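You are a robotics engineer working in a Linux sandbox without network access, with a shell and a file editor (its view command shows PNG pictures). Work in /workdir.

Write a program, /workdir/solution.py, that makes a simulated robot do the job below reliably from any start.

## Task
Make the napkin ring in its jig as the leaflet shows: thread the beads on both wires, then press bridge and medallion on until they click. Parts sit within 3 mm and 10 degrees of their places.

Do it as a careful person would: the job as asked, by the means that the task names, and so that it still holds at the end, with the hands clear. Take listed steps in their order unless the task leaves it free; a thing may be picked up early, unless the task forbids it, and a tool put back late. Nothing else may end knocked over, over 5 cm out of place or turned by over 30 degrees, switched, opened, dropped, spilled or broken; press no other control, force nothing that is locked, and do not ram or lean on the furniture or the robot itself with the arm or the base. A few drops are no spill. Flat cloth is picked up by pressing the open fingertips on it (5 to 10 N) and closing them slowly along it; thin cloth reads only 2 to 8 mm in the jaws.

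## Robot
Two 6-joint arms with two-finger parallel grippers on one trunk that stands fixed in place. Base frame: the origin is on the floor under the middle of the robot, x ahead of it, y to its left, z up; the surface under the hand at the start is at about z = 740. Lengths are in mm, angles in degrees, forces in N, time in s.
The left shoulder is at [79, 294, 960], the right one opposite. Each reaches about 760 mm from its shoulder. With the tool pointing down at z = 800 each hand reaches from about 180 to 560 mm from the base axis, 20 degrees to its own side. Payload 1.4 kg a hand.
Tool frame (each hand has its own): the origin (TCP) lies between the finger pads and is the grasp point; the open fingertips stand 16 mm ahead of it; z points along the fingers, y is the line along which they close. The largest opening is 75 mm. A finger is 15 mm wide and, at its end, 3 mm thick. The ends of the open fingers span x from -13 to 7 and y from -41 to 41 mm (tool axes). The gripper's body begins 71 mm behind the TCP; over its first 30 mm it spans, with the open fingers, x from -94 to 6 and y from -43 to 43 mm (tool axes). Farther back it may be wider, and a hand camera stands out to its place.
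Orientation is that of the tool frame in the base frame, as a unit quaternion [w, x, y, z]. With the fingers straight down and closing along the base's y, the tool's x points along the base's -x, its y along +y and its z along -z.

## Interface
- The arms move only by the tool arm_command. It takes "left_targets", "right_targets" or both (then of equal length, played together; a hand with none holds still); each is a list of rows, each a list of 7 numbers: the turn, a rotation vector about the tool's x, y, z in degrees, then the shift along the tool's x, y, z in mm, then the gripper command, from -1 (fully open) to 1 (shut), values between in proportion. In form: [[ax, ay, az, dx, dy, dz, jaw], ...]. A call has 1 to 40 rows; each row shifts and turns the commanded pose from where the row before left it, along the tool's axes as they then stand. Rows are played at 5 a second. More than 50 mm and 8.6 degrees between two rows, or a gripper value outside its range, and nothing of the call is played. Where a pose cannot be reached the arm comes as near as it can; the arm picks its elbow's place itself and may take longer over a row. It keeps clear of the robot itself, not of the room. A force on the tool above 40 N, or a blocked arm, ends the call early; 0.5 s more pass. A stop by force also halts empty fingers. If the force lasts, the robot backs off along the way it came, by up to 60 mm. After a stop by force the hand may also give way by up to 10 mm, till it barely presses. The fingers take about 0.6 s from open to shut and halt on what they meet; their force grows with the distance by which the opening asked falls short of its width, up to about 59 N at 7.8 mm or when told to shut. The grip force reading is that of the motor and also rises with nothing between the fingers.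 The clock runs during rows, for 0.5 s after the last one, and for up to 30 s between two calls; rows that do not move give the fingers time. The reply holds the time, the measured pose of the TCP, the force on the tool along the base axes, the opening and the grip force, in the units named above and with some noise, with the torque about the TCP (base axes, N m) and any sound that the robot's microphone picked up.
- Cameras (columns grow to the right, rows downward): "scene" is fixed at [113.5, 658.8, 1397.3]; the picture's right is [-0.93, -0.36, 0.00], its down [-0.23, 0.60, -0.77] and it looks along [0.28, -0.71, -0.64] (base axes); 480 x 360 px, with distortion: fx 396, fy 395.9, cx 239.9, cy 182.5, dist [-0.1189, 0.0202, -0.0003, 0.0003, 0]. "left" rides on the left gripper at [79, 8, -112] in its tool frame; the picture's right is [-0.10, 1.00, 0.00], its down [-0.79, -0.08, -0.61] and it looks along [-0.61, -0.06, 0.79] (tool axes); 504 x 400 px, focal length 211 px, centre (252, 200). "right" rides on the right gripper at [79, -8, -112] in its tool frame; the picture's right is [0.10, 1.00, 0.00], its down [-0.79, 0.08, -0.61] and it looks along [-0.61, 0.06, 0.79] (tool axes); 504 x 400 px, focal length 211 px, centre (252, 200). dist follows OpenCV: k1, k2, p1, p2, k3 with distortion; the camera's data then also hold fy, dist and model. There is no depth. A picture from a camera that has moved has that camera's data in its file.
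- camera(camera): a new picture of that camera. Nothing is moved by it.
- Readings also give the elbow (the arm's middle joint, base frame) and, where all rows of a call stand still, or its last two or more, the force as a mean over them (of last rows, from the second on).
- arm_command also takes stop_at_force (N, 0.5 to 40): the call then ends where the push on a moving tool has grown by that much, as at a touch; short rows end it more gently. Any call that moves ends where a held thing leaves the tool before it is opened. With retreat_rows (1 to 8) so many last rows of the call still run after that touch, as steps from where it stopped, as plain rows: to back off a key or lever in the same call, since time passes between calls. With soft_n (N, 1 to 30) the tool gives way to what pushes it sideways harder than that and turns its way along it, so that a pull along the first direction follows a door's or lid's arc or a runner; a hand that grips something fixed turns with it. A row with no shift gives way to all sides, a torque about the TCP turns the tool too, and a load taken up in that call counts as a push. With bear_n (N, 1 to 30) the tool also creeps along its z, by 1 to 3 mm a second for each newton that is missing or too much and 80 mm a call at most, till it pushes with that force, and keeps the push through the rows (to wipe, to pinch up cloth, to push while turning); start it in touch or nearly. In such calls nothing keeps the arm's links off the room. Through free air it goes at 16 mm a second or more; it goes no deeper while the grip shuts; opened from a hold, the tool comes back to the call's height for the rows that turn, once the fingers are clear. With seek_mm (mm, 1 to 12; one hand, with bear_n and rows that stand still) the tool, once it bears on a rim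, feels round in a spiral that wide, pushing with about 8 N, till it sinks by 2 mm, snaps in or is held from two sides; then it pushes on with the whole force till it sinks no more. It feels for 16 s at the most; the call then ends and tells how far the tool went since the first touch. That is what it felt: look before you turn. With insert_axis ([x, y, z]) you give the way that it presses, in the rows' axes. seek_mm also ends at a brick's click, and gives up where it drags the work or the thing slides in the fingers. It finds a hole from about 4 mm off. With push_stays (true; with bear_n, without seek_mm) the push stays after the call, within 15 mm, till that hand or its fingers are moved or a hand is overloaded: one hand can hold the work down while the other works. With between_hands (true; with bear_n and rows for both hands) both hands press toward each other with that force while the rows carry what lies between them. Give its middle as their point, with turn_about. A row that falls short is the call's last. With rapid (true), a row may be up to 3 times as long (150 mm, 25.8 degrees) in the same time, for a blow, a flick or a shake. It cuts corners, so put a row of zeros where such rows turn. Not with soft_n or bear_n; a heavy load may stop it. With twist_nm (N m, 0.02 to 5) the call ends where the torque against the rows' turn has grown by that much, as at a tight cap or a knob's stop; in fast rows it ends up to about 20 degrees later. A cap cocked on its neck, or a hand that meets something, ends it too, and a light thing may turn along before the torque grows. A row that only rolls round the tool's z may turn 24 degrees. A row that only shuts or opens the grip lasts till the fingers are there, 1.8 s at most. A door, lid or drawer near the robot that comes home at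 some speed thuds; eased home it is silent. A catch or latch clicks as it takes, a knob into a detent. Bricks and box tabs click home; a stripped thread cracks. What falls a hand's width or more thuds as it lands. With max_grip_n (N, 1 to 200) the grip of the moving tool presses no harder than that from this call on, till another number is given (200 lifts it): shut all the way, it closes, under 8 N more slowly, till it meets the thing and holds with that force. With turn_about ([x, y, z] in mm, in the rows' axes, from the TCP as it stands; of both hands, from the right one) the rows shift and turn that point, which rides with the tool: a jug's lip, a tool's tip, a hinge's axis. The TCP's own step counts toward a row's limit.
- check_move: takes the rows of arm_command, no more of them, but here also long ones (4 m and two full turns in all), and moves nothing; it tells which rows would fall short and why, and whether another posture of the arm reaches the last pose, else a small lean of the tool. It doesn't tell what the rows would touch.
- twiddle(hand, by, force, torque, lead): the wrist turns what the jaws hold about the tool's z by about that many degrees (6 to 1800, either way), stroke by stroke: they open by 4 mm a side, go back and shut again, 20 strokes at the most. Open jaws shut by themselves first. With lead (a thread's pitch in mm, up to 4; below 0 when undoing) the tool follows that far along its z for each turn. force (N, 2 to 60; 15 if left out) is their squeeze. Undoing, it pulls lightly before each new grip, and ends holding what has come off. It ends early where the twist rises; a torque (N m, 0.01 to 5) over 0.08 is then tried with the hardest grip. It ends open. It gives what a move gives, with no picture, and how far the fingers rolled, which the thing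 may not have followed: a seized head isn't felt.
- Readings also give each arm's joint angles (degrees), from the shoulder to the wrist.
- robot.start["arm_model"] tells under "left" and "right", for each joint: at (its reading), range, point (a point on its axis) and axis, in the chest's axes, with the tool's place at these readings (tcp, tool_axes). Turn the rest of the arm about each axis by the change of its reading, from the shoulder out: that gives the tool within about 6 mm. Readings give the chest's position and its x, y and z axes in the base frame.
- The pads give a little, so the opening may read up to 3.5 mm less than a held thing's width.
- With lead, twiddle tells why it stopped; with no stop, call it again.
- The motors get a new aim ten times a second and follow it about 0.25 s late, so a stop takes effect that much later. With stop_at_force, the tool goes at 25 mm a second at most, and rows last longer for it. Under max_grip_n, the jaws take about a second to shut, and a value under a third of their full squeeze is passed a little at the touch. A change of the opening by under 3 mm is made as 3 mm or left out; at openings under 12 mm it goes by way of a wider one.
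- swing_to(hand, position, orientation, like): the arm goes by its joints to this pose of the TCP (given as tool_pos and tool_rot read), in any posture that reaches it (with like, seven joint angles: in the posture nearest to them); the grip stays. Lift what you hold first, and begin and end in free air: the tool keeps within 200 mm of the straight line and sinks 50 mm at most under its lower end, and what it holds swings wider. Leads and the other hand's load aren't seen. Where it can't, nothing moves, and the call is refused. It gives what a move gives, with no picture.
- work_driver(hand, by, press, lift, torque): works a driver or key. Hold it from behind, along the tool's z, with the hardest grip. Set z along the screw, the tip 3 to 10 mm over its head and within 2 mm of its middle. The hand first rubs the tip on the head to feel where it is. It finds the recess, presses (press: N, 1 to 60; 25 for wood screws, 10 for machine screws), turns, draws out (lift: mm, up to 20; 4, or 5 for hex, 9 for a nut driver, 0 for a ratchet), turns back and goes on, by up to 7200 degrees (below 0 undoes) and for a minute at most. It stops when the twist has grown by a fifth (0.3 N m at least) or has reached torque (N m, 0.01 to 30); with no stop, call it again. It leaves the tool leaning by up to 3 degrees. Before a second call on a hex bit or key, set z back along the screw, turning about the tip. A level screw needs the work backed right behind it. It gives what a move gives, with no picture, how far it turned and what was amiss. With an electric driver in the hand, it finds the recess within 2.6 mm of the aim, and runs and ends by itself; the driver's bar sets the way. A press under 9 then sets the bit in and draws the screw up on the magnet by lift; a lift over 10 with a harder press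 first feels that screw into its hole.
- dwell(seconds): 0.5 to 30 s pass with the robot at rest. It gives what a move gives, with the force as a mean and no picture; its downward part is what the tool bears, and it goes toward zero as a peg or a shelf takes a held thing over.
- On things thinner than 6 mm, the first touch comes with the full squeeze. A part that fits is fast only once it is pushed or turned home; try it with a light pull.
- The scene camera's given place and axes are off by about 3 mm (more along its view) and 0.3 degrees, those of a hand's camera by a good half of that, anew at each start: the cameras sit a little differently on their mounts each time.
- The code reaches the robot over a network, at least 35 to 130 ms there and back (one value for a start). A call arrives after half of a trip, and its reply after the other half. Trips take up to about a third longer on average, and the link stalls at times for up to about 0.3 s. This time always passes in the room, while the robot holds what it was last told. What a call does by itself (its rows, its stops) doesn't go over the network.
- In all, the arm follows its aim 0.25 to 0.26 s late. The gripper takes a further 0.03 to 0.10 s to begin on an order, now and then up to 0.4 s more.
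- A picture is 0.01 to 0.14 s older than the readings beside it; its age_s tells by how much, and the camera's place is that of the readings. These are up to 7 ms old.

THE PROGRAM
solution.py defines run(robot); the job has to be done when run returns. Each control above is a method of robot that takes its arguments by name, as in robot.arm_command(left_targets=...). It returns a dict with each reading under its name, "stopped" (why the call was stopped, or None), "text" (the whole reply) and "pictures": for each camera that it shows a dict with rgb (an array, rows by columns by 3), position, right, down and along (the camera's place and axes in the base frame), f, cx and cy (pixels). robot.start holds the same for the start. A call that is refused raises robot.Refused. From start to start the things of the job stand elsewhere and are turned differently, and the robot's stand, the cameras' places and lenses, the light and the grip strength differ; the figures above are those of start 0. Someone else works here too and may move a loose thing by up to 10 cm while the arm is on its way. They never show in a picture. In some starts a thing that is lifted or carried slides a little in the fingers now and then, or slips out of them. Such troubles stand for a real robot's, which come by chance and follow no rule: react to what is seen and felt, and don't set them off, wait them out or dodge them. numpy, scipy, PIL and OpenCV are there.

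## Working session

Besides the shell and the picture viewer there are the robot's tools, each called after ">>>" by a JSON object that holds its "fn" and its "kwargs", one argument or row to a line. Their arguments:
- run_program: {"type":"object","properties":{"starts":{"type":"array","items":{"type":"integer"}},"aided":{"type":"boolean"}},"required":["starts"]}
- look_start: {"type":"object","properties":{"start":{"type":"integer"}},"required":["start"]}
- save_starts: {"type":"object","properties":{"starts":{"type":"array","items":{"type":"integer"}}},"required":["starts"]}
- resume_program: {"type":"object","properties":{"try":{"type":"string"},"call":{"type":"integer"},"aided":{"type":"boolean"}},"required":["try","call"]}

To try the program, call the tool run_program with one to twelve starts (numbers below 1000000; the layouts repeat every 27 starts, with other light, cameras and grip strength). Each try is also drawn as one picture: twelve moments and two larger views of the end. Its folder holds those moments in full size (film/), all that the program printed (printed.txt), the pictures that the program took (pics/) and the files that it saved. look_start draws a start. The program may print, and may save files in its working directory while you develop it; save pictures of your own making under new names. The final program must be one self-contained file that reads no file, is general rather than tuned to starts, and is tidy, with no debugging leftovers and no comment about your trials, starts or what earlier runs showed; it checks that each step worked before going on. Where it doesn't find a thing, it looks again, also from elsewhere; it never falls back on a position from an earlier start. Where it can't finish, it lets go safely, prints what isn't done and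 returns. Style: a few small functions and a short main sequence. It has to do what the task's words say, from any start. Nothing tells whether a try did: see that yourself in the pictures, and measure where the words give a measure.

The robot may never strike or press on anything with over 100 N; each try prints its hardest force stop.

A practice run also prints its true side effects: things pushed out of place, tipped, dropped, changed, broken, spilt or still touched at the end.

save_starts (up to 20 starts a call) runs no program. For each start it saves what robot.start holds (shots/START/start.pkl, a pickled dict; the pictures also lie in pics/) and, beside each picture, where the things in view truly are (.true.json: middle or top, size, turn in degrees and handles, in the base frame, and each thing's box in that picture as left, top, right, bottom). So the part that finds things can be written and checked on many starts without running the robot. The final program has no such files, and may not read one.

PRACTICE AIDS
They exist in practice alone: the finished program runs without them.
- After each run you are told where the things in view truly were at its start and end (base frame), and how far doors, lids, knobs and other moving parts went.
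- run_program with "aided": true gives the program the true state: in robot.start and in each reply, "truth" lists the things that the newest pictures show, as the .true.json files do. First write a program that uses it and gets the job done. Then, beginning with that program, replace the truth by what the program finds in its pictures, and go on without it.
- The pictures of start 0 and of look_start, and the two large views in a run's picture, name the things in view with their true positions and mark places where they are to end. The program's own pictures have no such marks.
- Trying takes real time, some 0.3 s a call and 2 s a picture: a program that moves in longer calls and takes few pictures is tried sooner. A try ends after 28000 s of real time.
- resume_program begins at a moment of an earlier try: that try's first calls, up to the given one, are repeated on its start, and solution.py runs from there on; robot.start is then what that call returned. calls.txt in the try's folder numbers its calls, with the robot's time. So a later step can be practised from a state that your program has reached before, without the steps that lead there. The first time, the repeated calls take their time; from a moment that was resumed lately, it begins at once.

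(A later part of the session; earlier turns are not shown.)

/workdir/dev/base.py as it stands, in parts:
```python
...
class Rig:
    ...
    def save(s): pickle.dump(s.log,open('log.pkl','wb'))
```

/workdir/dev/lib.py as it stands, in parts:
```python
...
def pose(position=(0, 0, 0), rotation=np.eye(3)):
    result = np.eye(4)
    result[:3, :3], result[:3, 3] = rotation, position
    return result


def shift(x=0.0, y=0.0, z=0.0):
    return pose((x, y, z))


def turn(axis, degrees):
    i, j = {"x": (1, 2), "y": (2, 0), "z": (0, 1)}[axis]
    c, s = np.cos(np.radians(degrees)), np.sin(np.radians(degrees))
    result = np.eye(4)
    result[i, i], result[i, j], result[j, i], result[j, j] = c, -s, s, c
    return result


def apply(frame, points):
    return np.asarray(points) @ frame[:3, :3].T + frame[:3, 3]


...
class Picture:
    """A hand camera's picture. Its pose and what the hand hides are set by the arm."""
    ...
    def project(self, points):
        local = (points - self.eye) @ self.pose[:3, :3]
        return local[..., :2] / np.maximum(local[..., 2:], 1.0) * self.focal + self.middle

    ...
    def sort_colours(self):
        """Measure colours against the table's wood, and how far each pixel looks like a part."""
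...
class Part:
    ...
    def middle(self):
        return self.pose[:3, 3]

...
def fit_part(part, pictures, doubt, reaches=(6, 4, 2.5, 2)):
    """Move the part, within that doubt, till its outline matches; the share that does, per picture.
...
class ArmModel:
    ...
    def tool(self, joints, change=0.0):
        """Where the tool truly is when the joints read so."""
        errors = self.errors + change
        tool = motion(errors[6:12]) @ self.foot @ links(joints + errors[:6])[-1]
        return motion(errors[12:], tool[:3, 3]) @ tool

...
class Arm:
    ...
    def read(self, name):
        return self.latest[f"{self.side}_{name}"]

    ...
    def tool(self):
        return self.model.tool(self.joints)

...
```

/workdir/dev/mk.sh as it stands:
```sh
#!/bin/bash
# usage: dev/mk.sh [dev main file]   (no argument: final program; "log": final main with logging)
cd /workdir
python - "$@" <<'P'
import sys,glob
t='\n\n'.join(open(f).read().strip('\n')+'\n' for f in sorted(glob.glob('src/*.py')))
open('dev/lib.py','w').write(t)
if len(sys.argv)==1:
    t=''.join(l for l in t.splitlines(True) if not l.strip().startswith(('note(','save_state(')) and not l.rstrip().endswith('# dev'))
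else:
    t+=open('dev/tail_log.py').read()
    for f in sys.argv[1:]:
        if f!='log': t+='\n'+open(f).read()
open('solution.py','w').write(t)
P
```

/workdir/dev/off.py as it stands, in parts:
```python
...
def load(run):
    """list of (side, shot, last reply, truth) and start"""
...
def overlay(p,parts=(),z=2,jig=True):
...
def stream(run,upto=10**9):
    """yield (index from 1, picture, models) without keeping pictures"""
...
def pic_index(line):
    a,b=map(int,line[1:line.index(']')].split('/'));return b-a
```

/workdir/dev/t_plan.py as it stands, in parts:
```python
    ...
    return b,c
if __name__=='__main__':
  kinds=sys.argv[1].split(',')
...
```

View /tmp/a.png

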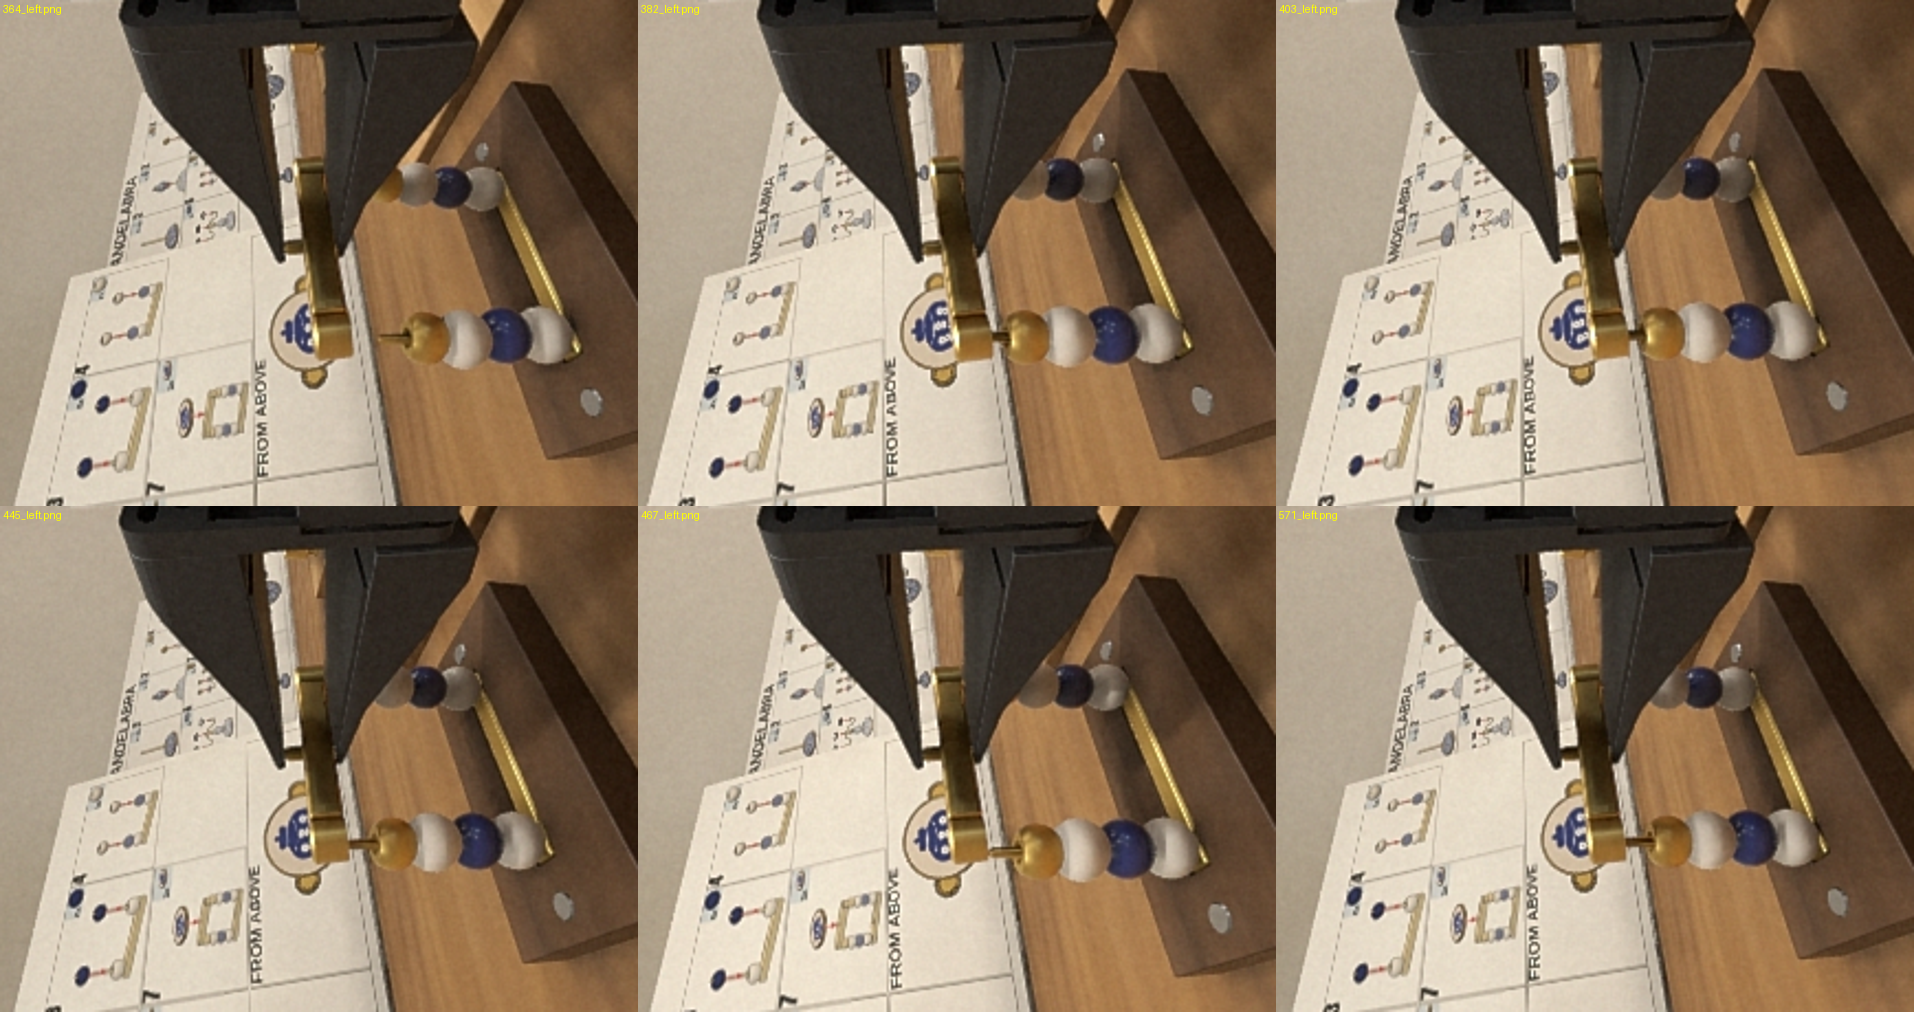

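```bash
cd /workdir && cat dev/off.py; cat dev/t20.py | head -40; python - <<'P'
import pickle,numpy as np
np.set_printoptions(precision=1,suppress=True)
L=pickle.load(open('runs/025_start1082/log.pkl','rb'))
for i in list(range(120,127))+list(range(171,190)):
    n,k,d=L[i]
    if n=='camera': print(i,'cam'); continue
    rows=np.array(k['right_targets']); print(i,len(rows),rows.sum(0)[3:6],np.array(d['right_tool_pos']),d['right_ft_force'],d['right_opening'],d['stopped'])
P
```

```text
import sys,pickle,glob; sys.path.insert(0,'/workdir/dev')
from lib import *
from PIL import Image
np.set_printoptions(precision=2,suppress=True,linewidth=200)
def load(run):
    """list of (side, shot, last reply, truth) and start"""
    L=pickle.load(open(run+'/log.pkl','rb'));out=[]
    if isinstance(L[0],dict):
        s=int(run.split('start')[1]);S=pickle.load(open(f'/workdir/shots/{s}/start.pkl','rb'))
        return [(e['hand'],e['pic'],e['r'],e['truth']) for e in L],S
    files=iter(f for f in sorted(glob.glob(run+'/pics/*.png'),key=lambda f:int(f.split('/')[-1].split('_')[0])) if '/000_' not in f);last=L[0][2]
    for name,k,d in L[1:]:
        if name=='camera':
            p=dict(d['pictures'][k['camera']]);p['file']=next(files);p['rgb']=np.array(Image.open(p['file']).convert('RGB'));out.append((k['camera'],p,last,d.get('truth')))
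        elif 'left_tool_pos' in d: last=d
    return out,L[0][2]
def rd(r,h):
    q=r[h+'_tool_rot'];return pose(r[h+'_tool_pos'],Rotation.from_quat([*q[1:],q[0]]).as_matrix())
def cam(p): return pose(p['position'],Rotation.from_matrix(np.column_stack([p[k] for k in('right','down','along')])).as_matrix())
def replay(run,verbose=False):
    P,S=load(run);M={h:ArmModel(S,h) for h in ARM_FOOT};out=[]
    for h,p,r,t in P:
        m=M[h];pic=Picture(p);op=r[h+'_opening'];q=solve_joints(inv(ARM_FOOT[h])@rd(r,h))
        if op>70: m.learn_mount(pic,op)
        pic.pose=m.mount
        for hull in hand_hulls(op): pic.hide(hull)
        before=m.tool(q);ok=m.learn(pic,q);pic.hide(corners(-5,5,-38,38,16,79),1);pic.sort_colours();pic.side=h;pic.truth=t;pic.tool=m.tool(q);pic.file=p.get('file');pic.reply=r;pic.raw=p['rgb'];pic.ok=ok;pic.share=m.share;pic.step=step_of(m.tool(q)@inv(before),before[:3,3])
        if verbose: print(h,ok,'%.2f'%m.share,pic.step)
        out.append(pic)
    return out,M,S

KIND={'white bead':'white','blue bead':'blue','gold bead':'gold','green bead':'green','brass bridge':'bridge','jar medallion':'medallion'}
def truths(P,S):
    allT=list(S.get('truth') or [])+[t for p in P for t in (p.truth or [])];fr=[t for t in allT if 'frame' in t['name']][0]['centre'];D={}
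    for t in allT:
        if t['name'] in KIND: D[tuple(t['centre'])]=dict(t,kind=KIND[t['name']],p=np.array(t['centre'])-[fr[0],fr[1],740])
    return list(D.values())
def overlay(p,parts=(),z=2,jig=True):
    im=cv2.resize(p.raw,None,fx=z,fy=z,interpolation=cv2.INTER_CUBIC)
    def dot(u,c):
        for a in u: cv2.circle(im,tuple(np.round(((a+.5)*z-.5)*8).astype(int)),6,c,-1,cv2.LINE_AA,3)
    if jig:
        E=jig_edges(p.eye)[:,:3];dot(p.project(E[p.shows(E)]),(0,255,255))
    for f in parts:
        if p.depth(f.middle)>30:
            pts=outline(p,f.placed_pieces())[0];dot(p.project(pts[::2]),(255,0,255));dot(p.project(apply(f.pose,[(0,0,7.)])),(0,255,0))
    return im[::-1,::-1]
def tparts(T):
    return [Part(t['kind'],pose(t['p'])) for t in T if t['kind'] in BEADS]
def stream(run,upto=10**9):
    """yield (index from 1, picture, models) without keeping pictures"""
    L=pickle.load(open(run+'/log.pkl','rb'));S=L[0][2];last=S;M={h:ArmModel(S,h) for h in ARM_FOOT};k=0
    files=iter(f for f in sorted(glob.glob(run+'/pics/*.png'),key=lambda f:int(f.split('/')[-1].split('_')[0])) if '/000_' not in f)
    fr=[t['centre'] for n,_,d in L if d.get('truth') for t in d['truth'] if 'frame' in t['name']][:1]
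    for name,kw,d in L[1:]:
        if name!='camera':
            if 'left_tool_pos' in d: last=d
            continue
        k+=1
        if k>upto: return
        h=kw['camera'];p=dict(d['pictures'][h]);p['file']=next(files);p['rgb']=np.array(Image.open(p['file']).convert('RGB'))
        m=M[h];pic=Picture(p);op=last[h+'_opening'];q=solve_joints(inv(ARM_FOOT[h])@rd(last,h))
        if op>73: m.learn_mount(pic,op)
        pic.pose=m.mount
        for hull in hand_hulls(op): pic.hide(hull,1)
        pic.ok=m.learn(pic,q);pic.sort_colours();pic.side=h;pic.tool=m.tool(q);pic.file=p['file'];pic.raw=p['rgb'];pic.opening=op;pic.share=m.share
        pic.truth=[dict(t,kind=KIND[t['name']],p=np.array(t['centre'])-[fr[0][0],fr[0][1],740]) for t in (d.get('truth') or []) if t['name'] in KIND]
        yield k,pic
def pic_index(line):
    a,b=map(int,line[1:line.index(']')].split('/'));return b-a
import sys,time; sys.path.insert(0,'/workdir/dev')
from off import *
for run,(name,(kind,P)),p in pickle.load(open('dev/held.pkl','rb')):
    if name!=sys.argv[1]: continue
    f=Part(kind,shift(z=94.5) if P is None else p.tool@P);t=[t for t in p.truth if t['kind']==kind][0]
    c=lambda f:apply(f.pose,{'bridge':(0,0,3),'medallion':(0,0,-6)}[kind])-t['p']
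    e0=c(f);R=p.tool[:3,:3]
    D=block_diag(R@np.diag([16,.05,16])@R.T,R@np.diag([.5,36,.5])@R.T) if P is not None else [2]*6
    s=f.pose.copy();sh=fit_part(f,[p],D,(10,6,4,2.5,2))
    st=step_of(f.pose@inv(s),s[:3,3])
    print(run[9:].ljust(9),'e0',e0.round(1),'e1',c(f).round(1),'share',sh,'tool step',(st[:3]@R).round(1),(st[3:]@R).round(1)[1],t['tilt'],t['yaw'],'jar %d %.2f'%jar_turn(f,[p]) if kind=='medallion' else '')
120 2 [1.4 0.  1.4] [527.3 -24.7 829.8] [-3.5, -1.3, 0.7] 14.6 None
121 2 [1.1 0.3 1.7] [527.  -24.9 828.5] [0.9, 0.8, 0.6] 14.6 None
122 2 [0.8 0.3 1.8] [527.5 -24.8 826.3] [-3.4, -1.4, 0.1] 14.6 None
123 7 [14.4  0.5 20.5] [526.1 -24.  801.8] [-0.4, -0.2, 0.5] 14.6 None
124 2 [ 4.1 -0.2  6.9] [526.1 -24.6 794.1] [-1.9, -1.3, -0.4] 14.6 None
125 2 [0. 0. 0.] [526.2 -25.  794. ] [-1.1, 0.7, 0.7] 30.8 None
126 3 [  0.9   0.3 -20. ] [516.9 -30.9 808.1] [2.3, 1.7, -1.0] 30.8 None
171 cam
172 2 [ 0.9 -0.1  1.8] [526.9 -81.9 839.1] [-4.5, -1.0, 0.5] 15.6 None
173 2 [-0.1  0.2  1.2] [528.2 -80.6 840.6] [-1.6, -0.2, 0.7] 15.6 None
174 2 [ 1.5 -0.1  1.3] [527.3 -81.7 837.4] [-0.3, 0.4, 0.5] 15.6 None
175 2 [0.6 0.3 1.6] [526.6 -80.8 836.8] [-2.0, -1.9, 1.1] 15.6 None
176 2 [ 0.2 -0.5  1.2] [527.7 -80.1 835.8] [-2.9, -1.3, 0.3] 15.6 None
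177 2 [ 1.3 -0.5  1.2] [528.5 -81.5 835. ] [0.5, 0.3, 0.1] 15.6 None
178 2 [1.2 0.6 1.1] [528.1 -81.1 831.9] [-2.6, -1.0, 0.1] 15.6 None
179 2 [1.4 0.2 1.5] [527.7 -81.2 829.8] [1.0, 0.2, 1.3] 15.6 None
180 2 [1.1 0.2 1.7] [527.8 -80.6 829.2] [-2.0, -1.6, 1.0] 15.6 None
181 2 [ 1.3 -0.1  1.5] [530.  -80.3 827.4] [-3.9, -1.7, -0.1] 15.6 None
182 2 [ 1.   0.4 -0.9] [526.7 -81.9 824.6] [2.4, 0.6, -0.8] 15.6 None
183 7 [16.1  0.2 19.1] [528.3 -81.6 803.7] [0.4, -0.1, 1.6] 15.6 None
184 3 [8.3 0.7 8.2] [529.1 -80.9 793.5] [0.0, 1.5, 1.1] 15.6 None
185 1 [2.2 0.6 0.1] [528.9 -80.4 792.3] [3.0, 1.2, 0.6] 15.6 None
186 2 [0. 0. 0.] [523.6 -82.5 788.7] [0.3, 1.0, -0.2] 30.6 None
187 2 [-5.  -0.6  0.5] [527.5 -81.5 791.9] [-2.3, -1.4, 1.3] 30.6 None
188 3 [ -0.3   0.3 -19.2] [516.7 -86.8 804.8] [2.4, 1.3, -0.6] 30.6 None
189 11 [-49.6  -3.6 -46.6] [528.4 -81.1 874.6] [1.3, -0.1, -0.8] 30.6 None
```

```bash
cd /workdir && python dev/slipstats.py bead '022*' '023*' '024*' '025*' | tr '|' '\n' | grep -E "M w| l[0-9]" | head -70; for d in runs/02[2345]*; do grep -h -E "opened" $d/notes.txt | awk -v d=$d '{gsub(/[\[\]]/," "); if (($3^2+$4^2+$5^2)>9) print d,$0}'; done | head -40
```

```text
 M w15 s84.2 l84.7 true85.0 t0 
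 M w17 s85.4 l86.5 true87.0 t11 
 M w17 s86.0 l86.1 true86.0 t0 
 M w17 s84.0 l83.9 true84.0 t0 
024_start618 OK w17 s80.1 l79.8 true80.0 t0 
 OK w17 s80.8 l80.7 true81.0 t1 
024_start705 M w17 s83.7 l84.8 true86.0 t9 
 M w17 s85.5 l84.6 
 M w17 s83.7 l83.6 
runs/022_start13  243/301  opened   0.18  4.69 -0.06 
runs/022_start13  291/360  opened   0.23  4.35 -0.31 
runs/023_start233  340/421  opened  2.31 2.31 1.16 
runs/023_start40  215/269  opened  -0.17  4.11 -0.3  
runs/024_start618  69/89  opened  -3.91  0.71  1.19 
runs/024_start677  441/563  opened  -1.75 -6.05  1.66 
runs/024_start705  103/133  opened  -0.28 -4.7  -0.13 
runs/025_start1082  151/186  opened   6.67  0.8  -0.81 
runs/025_start1083  413/531  opened   2.59 -4.32 -0.38 
```

```bash
cd /workdir && cat dev/x4.py; cat > /tmp/probe.py <<'P'
import pickle
def run(robot):
    L=pickle.load(open('/workdir/runs/025_start1082/log.pkl','rb'))
    def show(i):
        t=robot.camera(camera='right')['truth']
        print(i,[(x['name'][:5],x['centre'],x['tilt']) for x in t if 'frame' in x['name'] or 'blue' in x['name']])
    show(179)
    for i in range(180,187):
        n,k,d=L[i]; r=getattr(robot,n)(**k); print(r['right_tool_pos'],d['right_tool_pos'],end=' '); show(i)
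P
cp /tmp/probe.py solution.py
```

```text
def main(robot):
    bench=load_state(robot,open('/workdir/dev/resume.txt').read().strip())
    for part in ring_parts()[len(bench.built):]:
        build_in(bench, part)
    stand_clear(bench)
```

>>> {"fn": "resume_program", "kwargs": {
  "try": "025_start1082",
  "call": 179,
  "aided": true
}}

```text
start 1082: the program ran to its end; ended at 247 s after 15 calls; force stops 0; side effects: none; picture: runs/026_start1082/film.png
truly, at the start (base frame, mm): white bead middle [334.0, 25.0, 747.0], turned 91.0 degrees; white bead middle [348.0, -40.0, 747.0], turned 116.0 degrees; blue bead middle [626.0, -114.0, 747.0], turned -81.0 degrees; blue bead middle [405.0, -126.0, 747.0], turned -38.0 degrees; white bead middle [481.0, 25.0, 747.0], turned 91.0 degrees; white bead middle [442.0, -12.0, 747.0], turned -170.0 degrees; gold bead middle [419.0, 32.0, 747.0], turned -120.0 degrees; gold bead middle [358.0, -97.0, 745.0], turned 142.0 degrees; brass bridge middle [623.0, -62.0, 746.0], turned 27.0 degrees; jar medallion middle [535.0, -189.0, 756.0], turned 104.0 degrees; green bead middle [477.0, 76.0, 757.0], turned 180.0 degrees; brass ring frame middle [525.0, -50.0, 785.0], turned -90.0 degrees; green bead middle [573.0, 124.0, 757.0], turned 180.0 degrees
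truly, at the end (base frame, mm): white bead middle [334.0, 25.0, 747.0], turned 91.0 degrees; white bead middle [348.0, -40.0, 747.0], turned 116.0 degrees; blue bead middle [572.0, -39.0, 748.0], turned -25.0 degrees; blue bead middle [526.0, -21.0, 779.0], turned -33.0 degrees; white bead middle [525.0, -81.0, 765.0], turned 116.0 degrees; white bead middle [526.0, -21.0, 765.0], turned -168.0 degrees; gold bead middle [419.0, 32.0, 747.0], turned -120.0 degrees; gold bead middle [358.0, -97.0, 745.0], turned 142.0 degrees; brass bridge middle [623.0, -62.0, 746.0], turned 27.0 degrees; jar medallion middle [535.0, -189.0, 756.0], turned 104.0 degrees; brass ring frame middle [525.0, -50.0, 785.0], turned -90.0 degrees; green bead middle [477.0, 76.0, 757.0], turned 180.0 degrees; green bead middle [573.0, 124.0, 757.0], turned 180.0 degrees; leaflet middle [833.0, -45.0, 873.0], turned -93.0 degrees; drip pan middle [598.0, -415.0, 758.0], turned 180.0 degrees; candle cup middle [682.0, -415.0, 770.0], turned 180.0 degrees
179 [('blue ', [528.0, -77.0, 827.0], 0), ('blue ', [525.0, -20.0, 779.0], 0), ('brass', [525.0, -50.0, 785.0], 0)]
[527.6, -80.5, 829.2] [527.8, -80.6, 829.2] 180 [('blue ', [529.0, -78.0, 826.0], 1), ('blue ', [525.0, -20.0, 779.0], 0), ('brass', [525.0, -50.0, 785.0], 0)]
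[528.6, -80.2, 827.3] [530.0, -80.3, 827.4] 181 [('blue ', [530.0, -77.0, 825.0], 1), ('blue ', [524.0, -21.0, 779.0], 2), ('brass', [524.0, -50.0, 785.0], 2)]
[527.6, -81.4, 826.3] [526.7, -81.9, 824.6] 182 [('blue ', [528.0, -77.0, 823.0], 0), ('blue ', [523.0, -21.0, 779.0], 4), ('brass', [523.0, -50.0, 785.0], 4)]
[528.3, -80.2, 803.8] [528.3, -81.6, 803.7] 183 [('blue ', [529.0, -76.0, 802.0], 1), ('blue ', [522.0, -21.0, 779.0], 6), ('brass', [522.0, -50.0, 785.0], 6)]
[528.7, -79.6, 793.7] [529.1, -80.9, 793.5] 184 [('blue ', [529.0, -75.0, 791.0], 1), ('blue ', [522.0, -21.0, 779.0], 6), ('brass', [522.0, -50.0, 785.0], 6)]
[528.4, -79.7, 792.2] [528.9, -80.4, 792.3] 185 [('blue ', [529.0, -75.0, 790.0], 1), ('blue ', [522.0, -21.0, 779.0], 6), ('brass', [522.0, -50.0, 785.0], 6)]
[525.4, -80.5, 790.2] [523.6, -82.5, 788.7] 186 [('blue ', [572.0, -39.0, 748.0], 70), ('blue ', [526.0, -21.0, 779.0], 0), ('brass', [525.0, -50.0, 785.0], 0)]
```

```bash
cd /workdir && dev/mk.sh log; grep -B8 -A12 TROUBLE runs/025_start1081/notes.txt | grep -v steer | cut -c1-230; echo; grep -B5 -A8 TROUBLE runs/025_start1080/notes.txt | grep -v steer | cut -c1-230; grep -h "STOP" runs/025*/notes.txt | cut -d' ' -f2- | sort | uniq -c
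```

```text
[231/286] backed [  0.19   0.73 -18.1 ]
[233/289]    colours {'white': 0.0, 'blue': 0.0, 'gold': 0.8500000238418579, 'green': 0.0}
[233/289] STATE built8
[233/289] BUILT gold 
[236/294] inspected bridge [-100.24   83.62    5.9 ] [-0.07  1.   -0.  ] 
[236/294] plan 8.5 left w10.0 pad[-10.5   0.   11.8] pick z[ 0.04  0.   -1.  ] y[-0.07  1.   -0.  ] q[-24  45  94  36  -3 -27] | put [ 0.  0. 77.] z[ 0.99 -0.04 -0.14] y[ 0.14 -0.    0.99] q[-46  58 118 -78 -44  83]
[238/297] pregrasp 0.79 [ 0.68 -0.63  0.34] 
[243/303] grasp [-1.96 -1.94  0.01] 15.3 [-1.0, 0.2, 1.4]
[243/303] TROUBLE the bridge is not in the fingers as it should be
[249/310] opened [0.21 0.02 0.19]
[250/311] backed [  0.78   0.6  -17.89]
[252/314]    seen 0.03636363636363636 [-0.72 -1.32 77.57]  []
[253/316]    seen 0.0 [ 0.  0. 77.]  []
[254/318]    seen 0.0 [ 0.  0. 77.]  []
[263/335] parts [('medallion', array([-174.,  -85.,   12.])), ('bridge', array([-99.,  80.,   6.])), ('green', array([-48., 126.,  17.])), ('green', array([ 48., 174.,  17.]))] [ -0.23 209.97]
[266/340] inspected bridge [-99.61  80.81   5.93] [-0.06  1.   -0.  ] 
[266/340] plan 7.1 left w16.0 pad[-3.5 -3.  12. ] pick z[ 0.09  0.   -1.  ] y[-0.06  1.   -0.  ] q[-25  44  95  33  -5 -26] | put [ 0.  0. 77.] z[ 0.99 -0.09 -0.14] y[ 0.14 -0.    0.99] q[-46  57 119 -79 -42  83]
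[268/343] pregrasp 0.73 [ 0.31 -0.72  0.14] 
[273/349] grasp [-1.17 -0.56  0.  ] 15.1 [1.8, -0.8, 2.5]
[274/350] STATE bridge_held
[275/352]   look 0.72 [ 0.33  2.23 92.91]  []

[138/170] BUILT blue 
[142/176] inspected white [-172.99 -142.02    7.42] [0. 0. 1.] 
[142/176] plan 0.9 right w17.0 pad[ 1.   0.  11.2] pick z[ 0.35  0.3  -0.89] y[-0.64  0.77 -0.  ] q[ 42  19 145 -15  -1  -1] | put [ 0. 30. 86.] z[ 0.23  0.4  -0.89] y[-0.87  0.5   0.  ] q[ 42  53  61  36 -11 -20]
[144/179] pregrasp 1.0 [0.09 0.04 0.09] 
[148/183] arm_command STOP stopped in row 2 (right hand): the force on the tool changed by as much as was asked; the commanded pose now lies on the row's line, as far along as the tool got []
[148/183] TROUBLE the fingers met something at the white bead
[150/186]    colours {'white': 0.0, 'blue': 0.0, 'gold': 0.0, 'green': 0.0}
[151/188]    colours {'white': 0.0, 'blue': 0.0, 'gold': 0.0, 'green': 0.0}
[152/190]    colours {'white': 0.0, 'blue': 0.0, 'gold': 0.0, 'green': 0.0}
[162/208] parts [('medallion', array([  35., -150.,   22.])), ('bridge', array([-66., -66.,   6.])), ('green', array([-48., 126.,  17.])), ('green', array([ 48., 174.,  17.])), ('gold', array([-131.,   25.,    6.])), ('gold', arra
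[166/214] inspected white [-172.89 -141.99    7.31] [ 0. -0.  1.] 
[166/214] plan 0.9 right w17.0 pad[ 1.   0.  11.2] pick z[ 0.35  0.3  -0.89] y[-0.64  0.77  0.  ] q[ 43  19 144 -15  -1  -1] | put [ 0. 30. 86.] z[ 0.23  0.4  -0.89] y[-0.87  0.5   0.  ] q[ 42  53  60  36 -11 -20]
[168/217] pregrasp 1.0 [0.05 0.13 0.12] 
[174/224] grasp [-0.9  -0.01 -0.56] 14.8 [-0.4, -1.2, 7.3]
     22 arm_command STOP None ['heard: snap']
      1 arm_command STOP stopped in row 2 (right hand): the force on the tool changed by as much as was asked; the commanded pose now lies on the row's line, as far along as the tool got []
```

```bash
cd /workdir && cat > dev/t22.py <<'P'
# collect pictures at the bridge's decision moments
import sys,re; sys.path.insert(0,'/workdir/dev')
from off import *
from multiprocessing import Pool
def job(d):
    L=open(d+'/notes.txt').read().split('\n');cur=None;want={}
    for i,l in enumerate(L):
        m=re.search(r'inspected (\w+)',l)
        if m: cur=m.group(1)
        if cur=='bridge' and ' look ' in l and i+1<len(L) and ('MISS' in L[i+1] or 'opened' in L[i+1] or 'bridge_held' in L[i-1]):
            v=[float(x) for x in re.findall(r'\[([^\]]*)\]',l)[1].split()]
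            want[pic_index(l)]=('top' if 'bridge_held' in L[i-1] else 'M' if 'MISS' in L[i+1] else 'OK',v)
    if not want: return []
    D=pickle.load(open(d+'/bridge_held.state','rb'));out=[]
    keys=sorted(want)
    if '1084' in d: keys=keys[:19]
    for k,p in stream(d,max(keys)):
        if k in keys:
            for a in ('rgb','log','light','red','cool','brass','odd','like'): delattr(p,a)
            out.append((d,want[k],p,D['held'][0][1]))
    return out
ds=[d for pat in('023','024','025') for d in sorted(glob.glob('/workdir/runs/%s*'%pat)) if glob.glob(d+'/bridge_held.state')]
with Pool(3) as P: R=sum(P.map(job,ds,1),[])
pickle.dump(R,open('/workdir/dev/bridge_looks.pkl','wb'));print(len(R))
P
nproc; time OMP_NUM_THREADS=1 python dev/t22.py
```

```text
2
61
real	0m46.720s
user	1m30.617s
sys	0m1.068s
```

```bash
cd /workdir && cat > dev/t23.py <<'P'
import sys; sys.path.insert(0,'/workdir/dev')
from off import *
import lib
R=pickle.load(open('dev/bridge_looks.pkl','rb'));ims=[]
def fresh(p):
    q=Picture(dict(rgb=p.raw,f=p.focal,cx=p.middle[0]+.5,cy=p.middle[1]+.5));q.pose=p.pose;q.hidden=p.hidden.copy();q.sort_colours();q.raw=p.raw;return q
if __name__=='__main__':
  for d,(tag,v),p,P in R:
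    if tag=='top': continue
    q=fresh(p);f=Part('bridge',p.tool@P);c=q.project(f.middle).round().astype(int)
    yellow=np.clip((q.log[...,1]-q.log[...,2])*200,0,255).astype(np.uint8)
    br=np.clip(q.brass*1000+60,0,255).astype(np.uint8)
    q.raw=p.raw;o=overlay(q,[f],2,False)[::-1,::-1]
    sl=lambda im,z:im[max(c[1]-70,0)*z:(c[1]+70)*z,(c[0]-45)*z:(c[0]+45)*z][::-1,::-1]
    up=lambda im:cv2.cvtColor(cv2.resize(sl(im,1),None,fx=2,fy=2),cv2.COLOR_GRAY2RGB)
    t=np.hstack([sl(o,2),up(br)]).copy();cv2.putText(t,'%s %s %.1f'%(d[-4:],tag,v[2]),(3,14),0,.5,(255,255,0),1);ims.append(cv2.resize(t,(360,280)))
  ims=ims[:11]+ims[-9:]
  Image.fromarray(np.vstack([np.hstack(ims[i:i+5]) for i in range(0,20,5)])).save('/tmp/a.png')
P
python dev/t23.py
```

```text
(no output)
```

View /tmp/a.png

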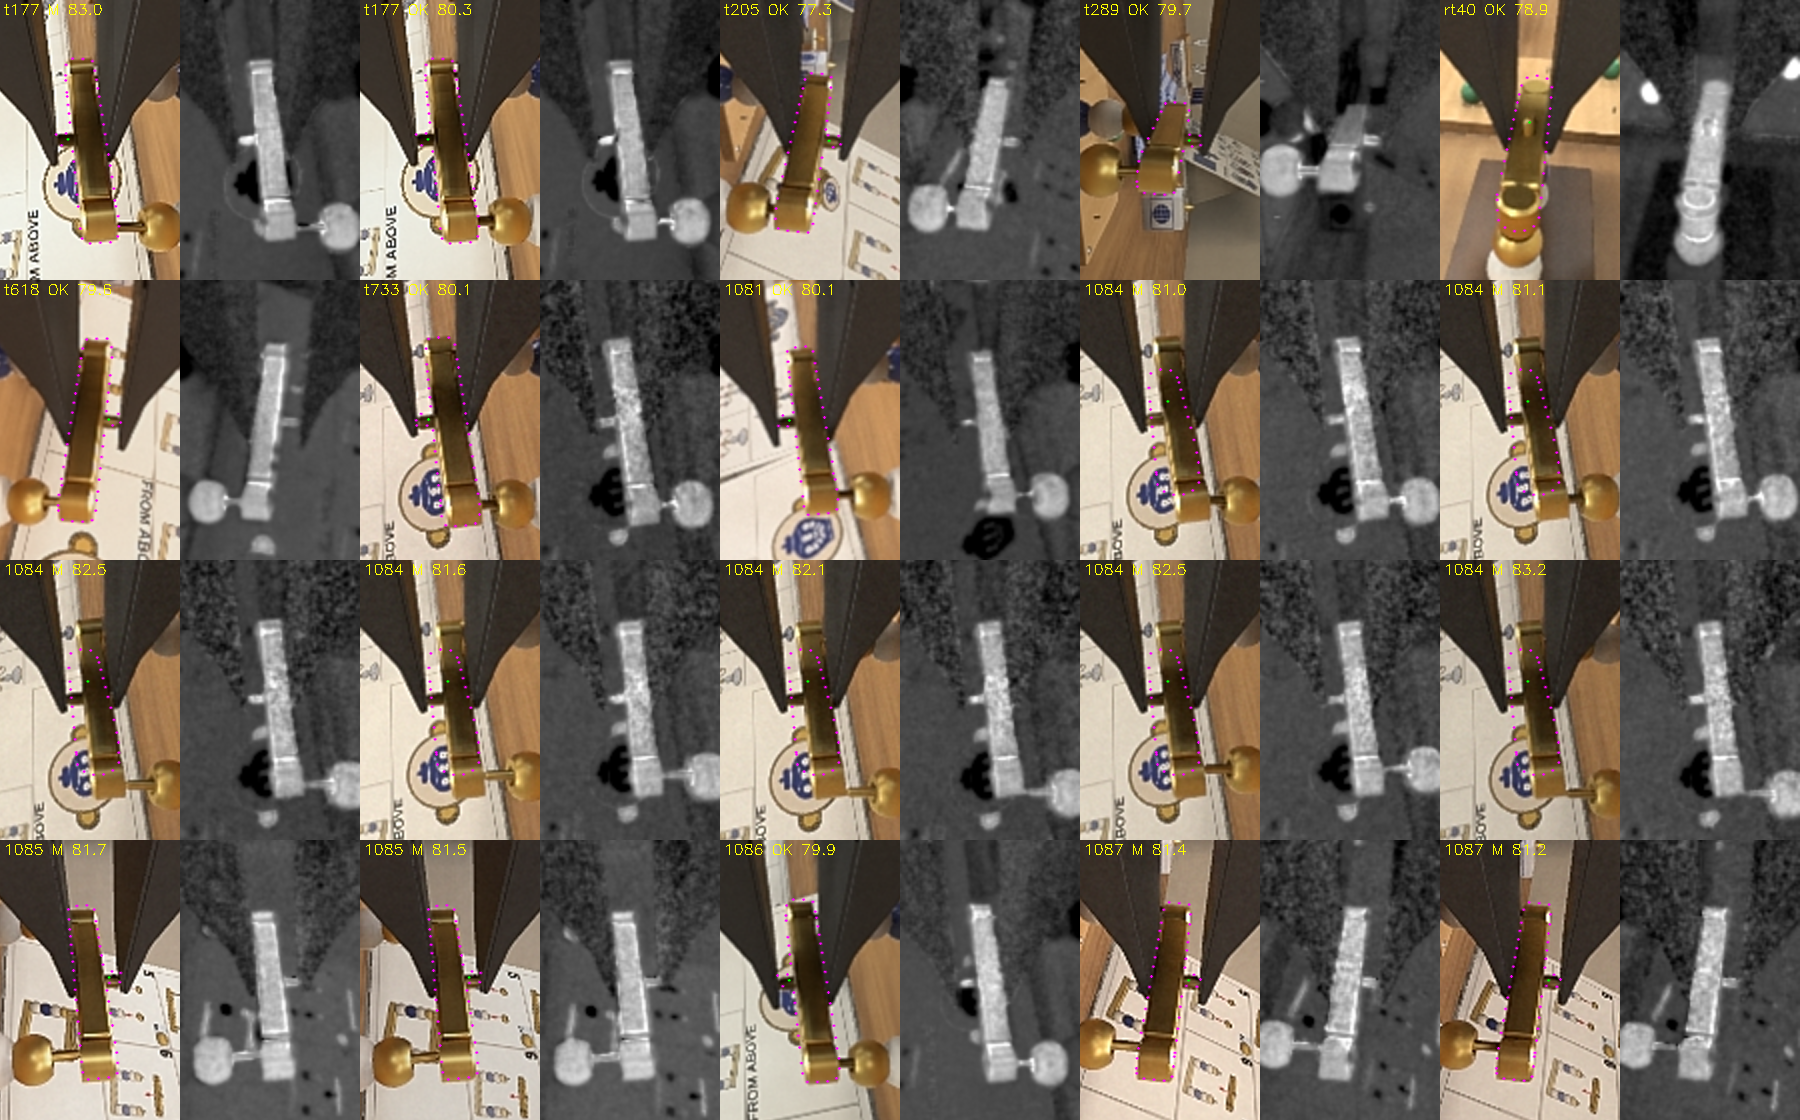

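```bash
cd /workdir && cat > dev/t24.py <<'P'
import sys; sys.path.insert(0,'/workdir/dev')
from t23 import *
first={}
for d,(tag,v),p,P in R:
    if '1084' in d: P=first.setdefault(d,pickle.load(open('runs/025_start1086/bridge_held.state','rb'))['held'][0][1] if 0 else None)
    q=fresh(p)
    if P is None:
        place=shift(z=77)@turn('z',90);best=None
        for yaw in(0,180):
            f0=turn('z',90+yaw)@turn('x',4 if yaw else -4);
        P=inv(p.tool)@pose(v,(turn('y',4)@turn('z',90))[:3,:3])
    f=Part('bridge',p.tool@P);s=f.pose.copy()
    q.odd=np.clip(4*q.brass,0,0.6).astype(np.float32)
    sh=fit_part(f,[q],[1.5,1.5,2.5,2,2,1.5],(5,3,2))[0]
    t=[t for t in p.truth if t['kind']=='bridge']
    ends=apply(f.pose,[(30,0,0),(-30,0,0)]);ends=ends[np.argsort(norm(ends-q.eye,axis=1))]
    print(d[-9:],tag.ljust(3),'est %.1f'%s[2,3],'fit %.1f'%f.middle[2],'near %.1f far %.1f'%tuple(ends[:,2]),'share %.2f'%sh,'move',(f.middle-s[:3,3]).round(1),'true',[(x['p']-3*f.pose[:3,2]).round(1) for x in t])
P
python dev/t24.py
```

```text
_start119 top est 93.6 fit 93.3 near 94.0 far 92.6 share 0.79 move [ 0.3  0.2 -0.3] true [array([ 0.8, -2.1, 94. ])]
_start177 top est 93.7 fit 92.9 near 93.2 far 92.7 share 0.77 move [ 0.6 -0.7 -0.8] true [array([ 1.6, -1. , 95. ])]
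_start177 M   est 82.9 fit 82.3 near 82.3 far 82.3 share 0.72 move [ 0.4 -0.5 -0.6] true [array([-0.3, -2. , 84. ])]
_start177 OK  est 80.6 fit 79.9 near 79.7 far 80.1 share 0.69 move [ 0.7 -0.6 -0.7] true [array([ 0.7, -0. , 82. ])]
_start205 top est 93.8 fit 93.4 near 93.6 far 93.2 share 0.78 move [ 1.1  0.6 -0.4] true [array([ 1.7, -5. , 95. ])]
_start205 OK  est 78.0 fit 77.6 near 77.4 far 77.8 share 0.66 move [ 1.3  0.7 -0.5] true [array([ 0.7,  0. , 79. ])]
_start233 top est 93.9 fit 93.7 near 93.8 far 93.5 share 0.84 move [ 1.   0.6 -0.2] true [array([ 0.9,  2. , 95. ])]
_start261 top est 93.4 fit 93.1 near 94.6 far 91.7 share 0.46 move [ 1.1  0.2 -0.3] true [array([-0.3,  1.1, 94. ])]
_start289 top est 95.1 fit 95.0 near 95.6 far 94.3 share 0.66 move [ 0.1  0.4 -0.1] true [array([ 0.6,  0.9, 96. ])]
_start289 OK  est 79.7 fit 79.3 near 79.9 far 78.7 share 0.67 move [ 0.   0.4 -0.4] true [array([ 1.6, -0.1, 81. ])]
_start317 top est 94.1 fit 93.6 near 94.1 far 93.2 share 0.81 move [ 0.5  1.  -0.5] true [array([ 0.7, -1. , 95. ])]
_start345 top est 93.1 fit 92.9 near 91.8 far 93.9 share 0.69 move [ 1.7 -0.1 -0.2] true [array([ 0.8,  0.9, 94. ])]
3_start40 top est 96.4 fit 95.6 near 94.6 far 96.6 share 0.70 move [-0.1  0.4 -0.8] true [array([ 0. ,  0.1, 95. ])]
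3_start40 OK  est 78.7 fit 76.6 near 76.0 far 77.3 share 0.69 move [-0.3  0.1 -2. ] true [array([-0.1,  0.1, 78. ])]
3_start62 top est 94.6 fit 94.5 near 94.5 far 94.4 share 0.85 move [ 1.  -0.1 -0.1] true [array([ 2.8, -2. , 95. ])]
3_start91 top est 94.5 fit 94.4 near 93.9 far 94.9 share 0.92 move [ 1.5 -0.1 -0.1] true [array([ 1.8,  2. , 95. ])]
_start552 top est 93.4 fit 93.2 near 92.7 far 93.7 share 0.79 move [ 1.2  0.1 -0.1] true [array([ 0.8, -1.9, 95. ])]
_start589 top est 90.8 fit 90.0 near 89.9 far 90.0 share 0.59 move [ 1.4 -0.3 -0.9] true [array([-1.2, -2. , 92. ])]
_start618 top est 93.8 fit 92.6 near 93.3 far 91.9 share 0.59 move [ 1.7  0.5 -1.3] true [array([ 0.7, -1.1, 94. ])]
_start618 OK  est 80.2 fit 78.8 near 79.4 far 78.2 share 0.68 move [ 1.8  0.5 -1.5] true [array([ 1.7, -0.1, 82. ])]
_start646 top est 94.2 fit 93.7 near 93.7 far 93.8 share 0.84 move [ 0.8  0.7 -0.5] true [array([ 0.7, -1. , 95. ])]
_start648 top est 95.0 fit 94.6 near 94.8 far 94.3 share 0.86 move [ 1.7  0.  -0.5] true [array([ 2.7, -2. , 96. ])]
_start677 top est 96.1 fit 95.7 near 95.9 far 95.5 share 0.89 move [ 1.3 -0.1 -0.4] true [array([ 1.7, -5. , 97. ])]
_start705 top est 92.5 fit 91.8 near 92.2 far 91.4 share 0.69 move [ 1.2  0.9 -0.7] true [array([-0.3, -2. , 93. ])]
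_start733 top est 91.3 fit 90.5 near 90.4 far 90.6 share 0.62 move [ 0.3 -0.4 -0.8] true [array([-1.4,  2. , 93. ])]
_start733 OK  est 80.6 fit 79.8 near 79.2 far 80.4 share 0.65 move [ 0.4 -0.2 -0.8] true [array([ 0.7, -0.1, 82. ])]
start1080 top est 94.4 fit 93.9 near 95.5 far 92.2 share 0.62 move [ 0.4  0.7 -0.5] true []
start1081 top est 92.9 fit 92.4 near 92.7 far 92.0 share 0.72 move [ 0.8 -0.1 -0.6] true []
start1081 OK  est 80.1 fit 79.4 near 79.5 far 79.4 share 0.69 move [ 0.6  0.  -0.7] true []
start1083 top est 93.6 fit 92.9 near 93.2 far 92.7 share 0.72 move [ 1.3  0.2 -0.7] true []
start1084 top est 93.3 fit 92.4 near 92.1 far 92.6 share 0.77 move [ 0.7 -0.4 -0.9] true []
start1084 M   est 81.0 fit 80.2 near 79.7 far 80.8 share 0.76 move [ 0.6 -0.2 -0.8] true []
start1084 M   est 81.1 fit 80.2 near 79.7 far 80.6 share 0.62 move [ 1.1 -0.6 -0.9] true []
start1084 M   est 82.5 fit 81.6 near 81.8 far 81.5 share 0.44 move [ 1.4 -0.1 -0.9] true []
start1084 M   est 83.3 fit 81.8 near 82.3 far 81.2 share 0.63 move [ 1.   0.2 -1.5] true []
start1084 M   est 81.8 fit 81.3 near 81.4 far 81.1 share 0.65 move [ 2.  -0.3 -0.5] true []
start1084 M   est 81.3 fit 80.5 near 80.2 far 80.9 share 0.57 move [ 1.  -0.8 -0.8] true []
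start1084 M   est 83.1 fit 82.3 near 82.5 far 82.1 share 0.47 move [ 1.3 -0.6 -0.8] true []
start1084 M   est 82.7 fit 82.1 near 82.3 far 82.0 share 0.53 move [ 1.  -1.  -0.6] true []
start1084 M   est 83.0 fit 82.1 near 82.3 far 82.0 share 0.72 move [ 1.6 -0.5 -0.9] true []
start1084 M   est 84.0 fit 83.0 near 83.1 far 82.9 share 0.47 move [ 1.  -0.5 -1. ] true []
start1084 M   est 81.9 fit 81.2 near 81.3 far 81.1 share 0.60 move [ 1.3 -0.9 -0.7] true []
start1084 M   est 81.2 fit 80.1 near 79.8 far 80.4 share 0.53 move [ 1.2 -0.9 -1.1] true []
start1084 M   est 83.3 fit 82.9 near 82.9 far 82.8 share 0.47 move [ 1.3 -1.2 -0.4] true []
start1084 M   est 81.6 fit 81.0 near 81.7 far 80.3 share 0.58 move [ 1.8 -1.  -0.6] true []
start1084 M   est 82.1 fit 81.2 near 81.5 far 80.9 share 0.65 move [ 2.  -0.6 -0.9] true []
start1084 M   est 82.5 fit 81.7 near 81.8 far 81.5 share 0.57 move [ 0.9 -0.  -0.8] true []
start1084 M   est 83.2 fit 82.7 near 82.9 far 82.5 share 0.41 move [ 1.  -0.5 -0.5] true []
start1084 top est 92.3 fit 91.6 near 91.4 far 91.8 share 0.80 move [ 0.3  0.2 -0.7] true []
start1085 top est 94.4 fit 94.4 near 93.6 far 95.1 share 0.80 move [ 1.9 -0.3 -0. ] true []
start1085 M   est 82.3 fit 82.3 near 82.2 far 82.4 share 0.89 move [ 1.5 -0.3 -0. ] true []
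start1085 M   est 82.5 fit 82.5 near 82.6 far 82.3 share 0.92 move [ 1.8 -0.2 -0.1] true []
start1086 top est 92.9 fit 92.0 near 92.1 far 91.9 share 0.77 move [ 0.9 -0.1 -0.9] true []
start1086 OK  est 80.0 fit 79.0 near 79.3 far 78.7 share 0.72 move [ 1.5 -0.1 -0.9] true []
start1087 top est 94.7 fit 94.4 near 94.6 far 94.1 share 0.89 move [ 1.3  0.1 -0.4] true []
start1087 M   est 80.8 fit 80.4 near 80.6 far 80.2 share 0.86 move [ 1.3  0.1 -0.4] true []
start1087 M   est 81.0 fit 80.7 near 80.9 far 80.4 share 0.86 move [ 1.6  0.2 -0.4] true []
start1088 top est 94.4 fit 94.4 near 94.0 far 94.7 share 0.87 move [ 0.7 -0.6  0. ] true []
start1089 top est 94.9 fit 94.3 near 94.6 far 93.9 share 0.82 move [ 1.1 -0.  -0.6] true []
start1090 top est 92.8 fit 92.5 near 91.9 far 93.1 share 0.75 move [ 2.  -0.5 -0.2] true []
start1091 top est 95.6 fit 95.3 near 95.9 far 94.8 share 0.84 move [ 0.2  1.  -0.2] true []
```

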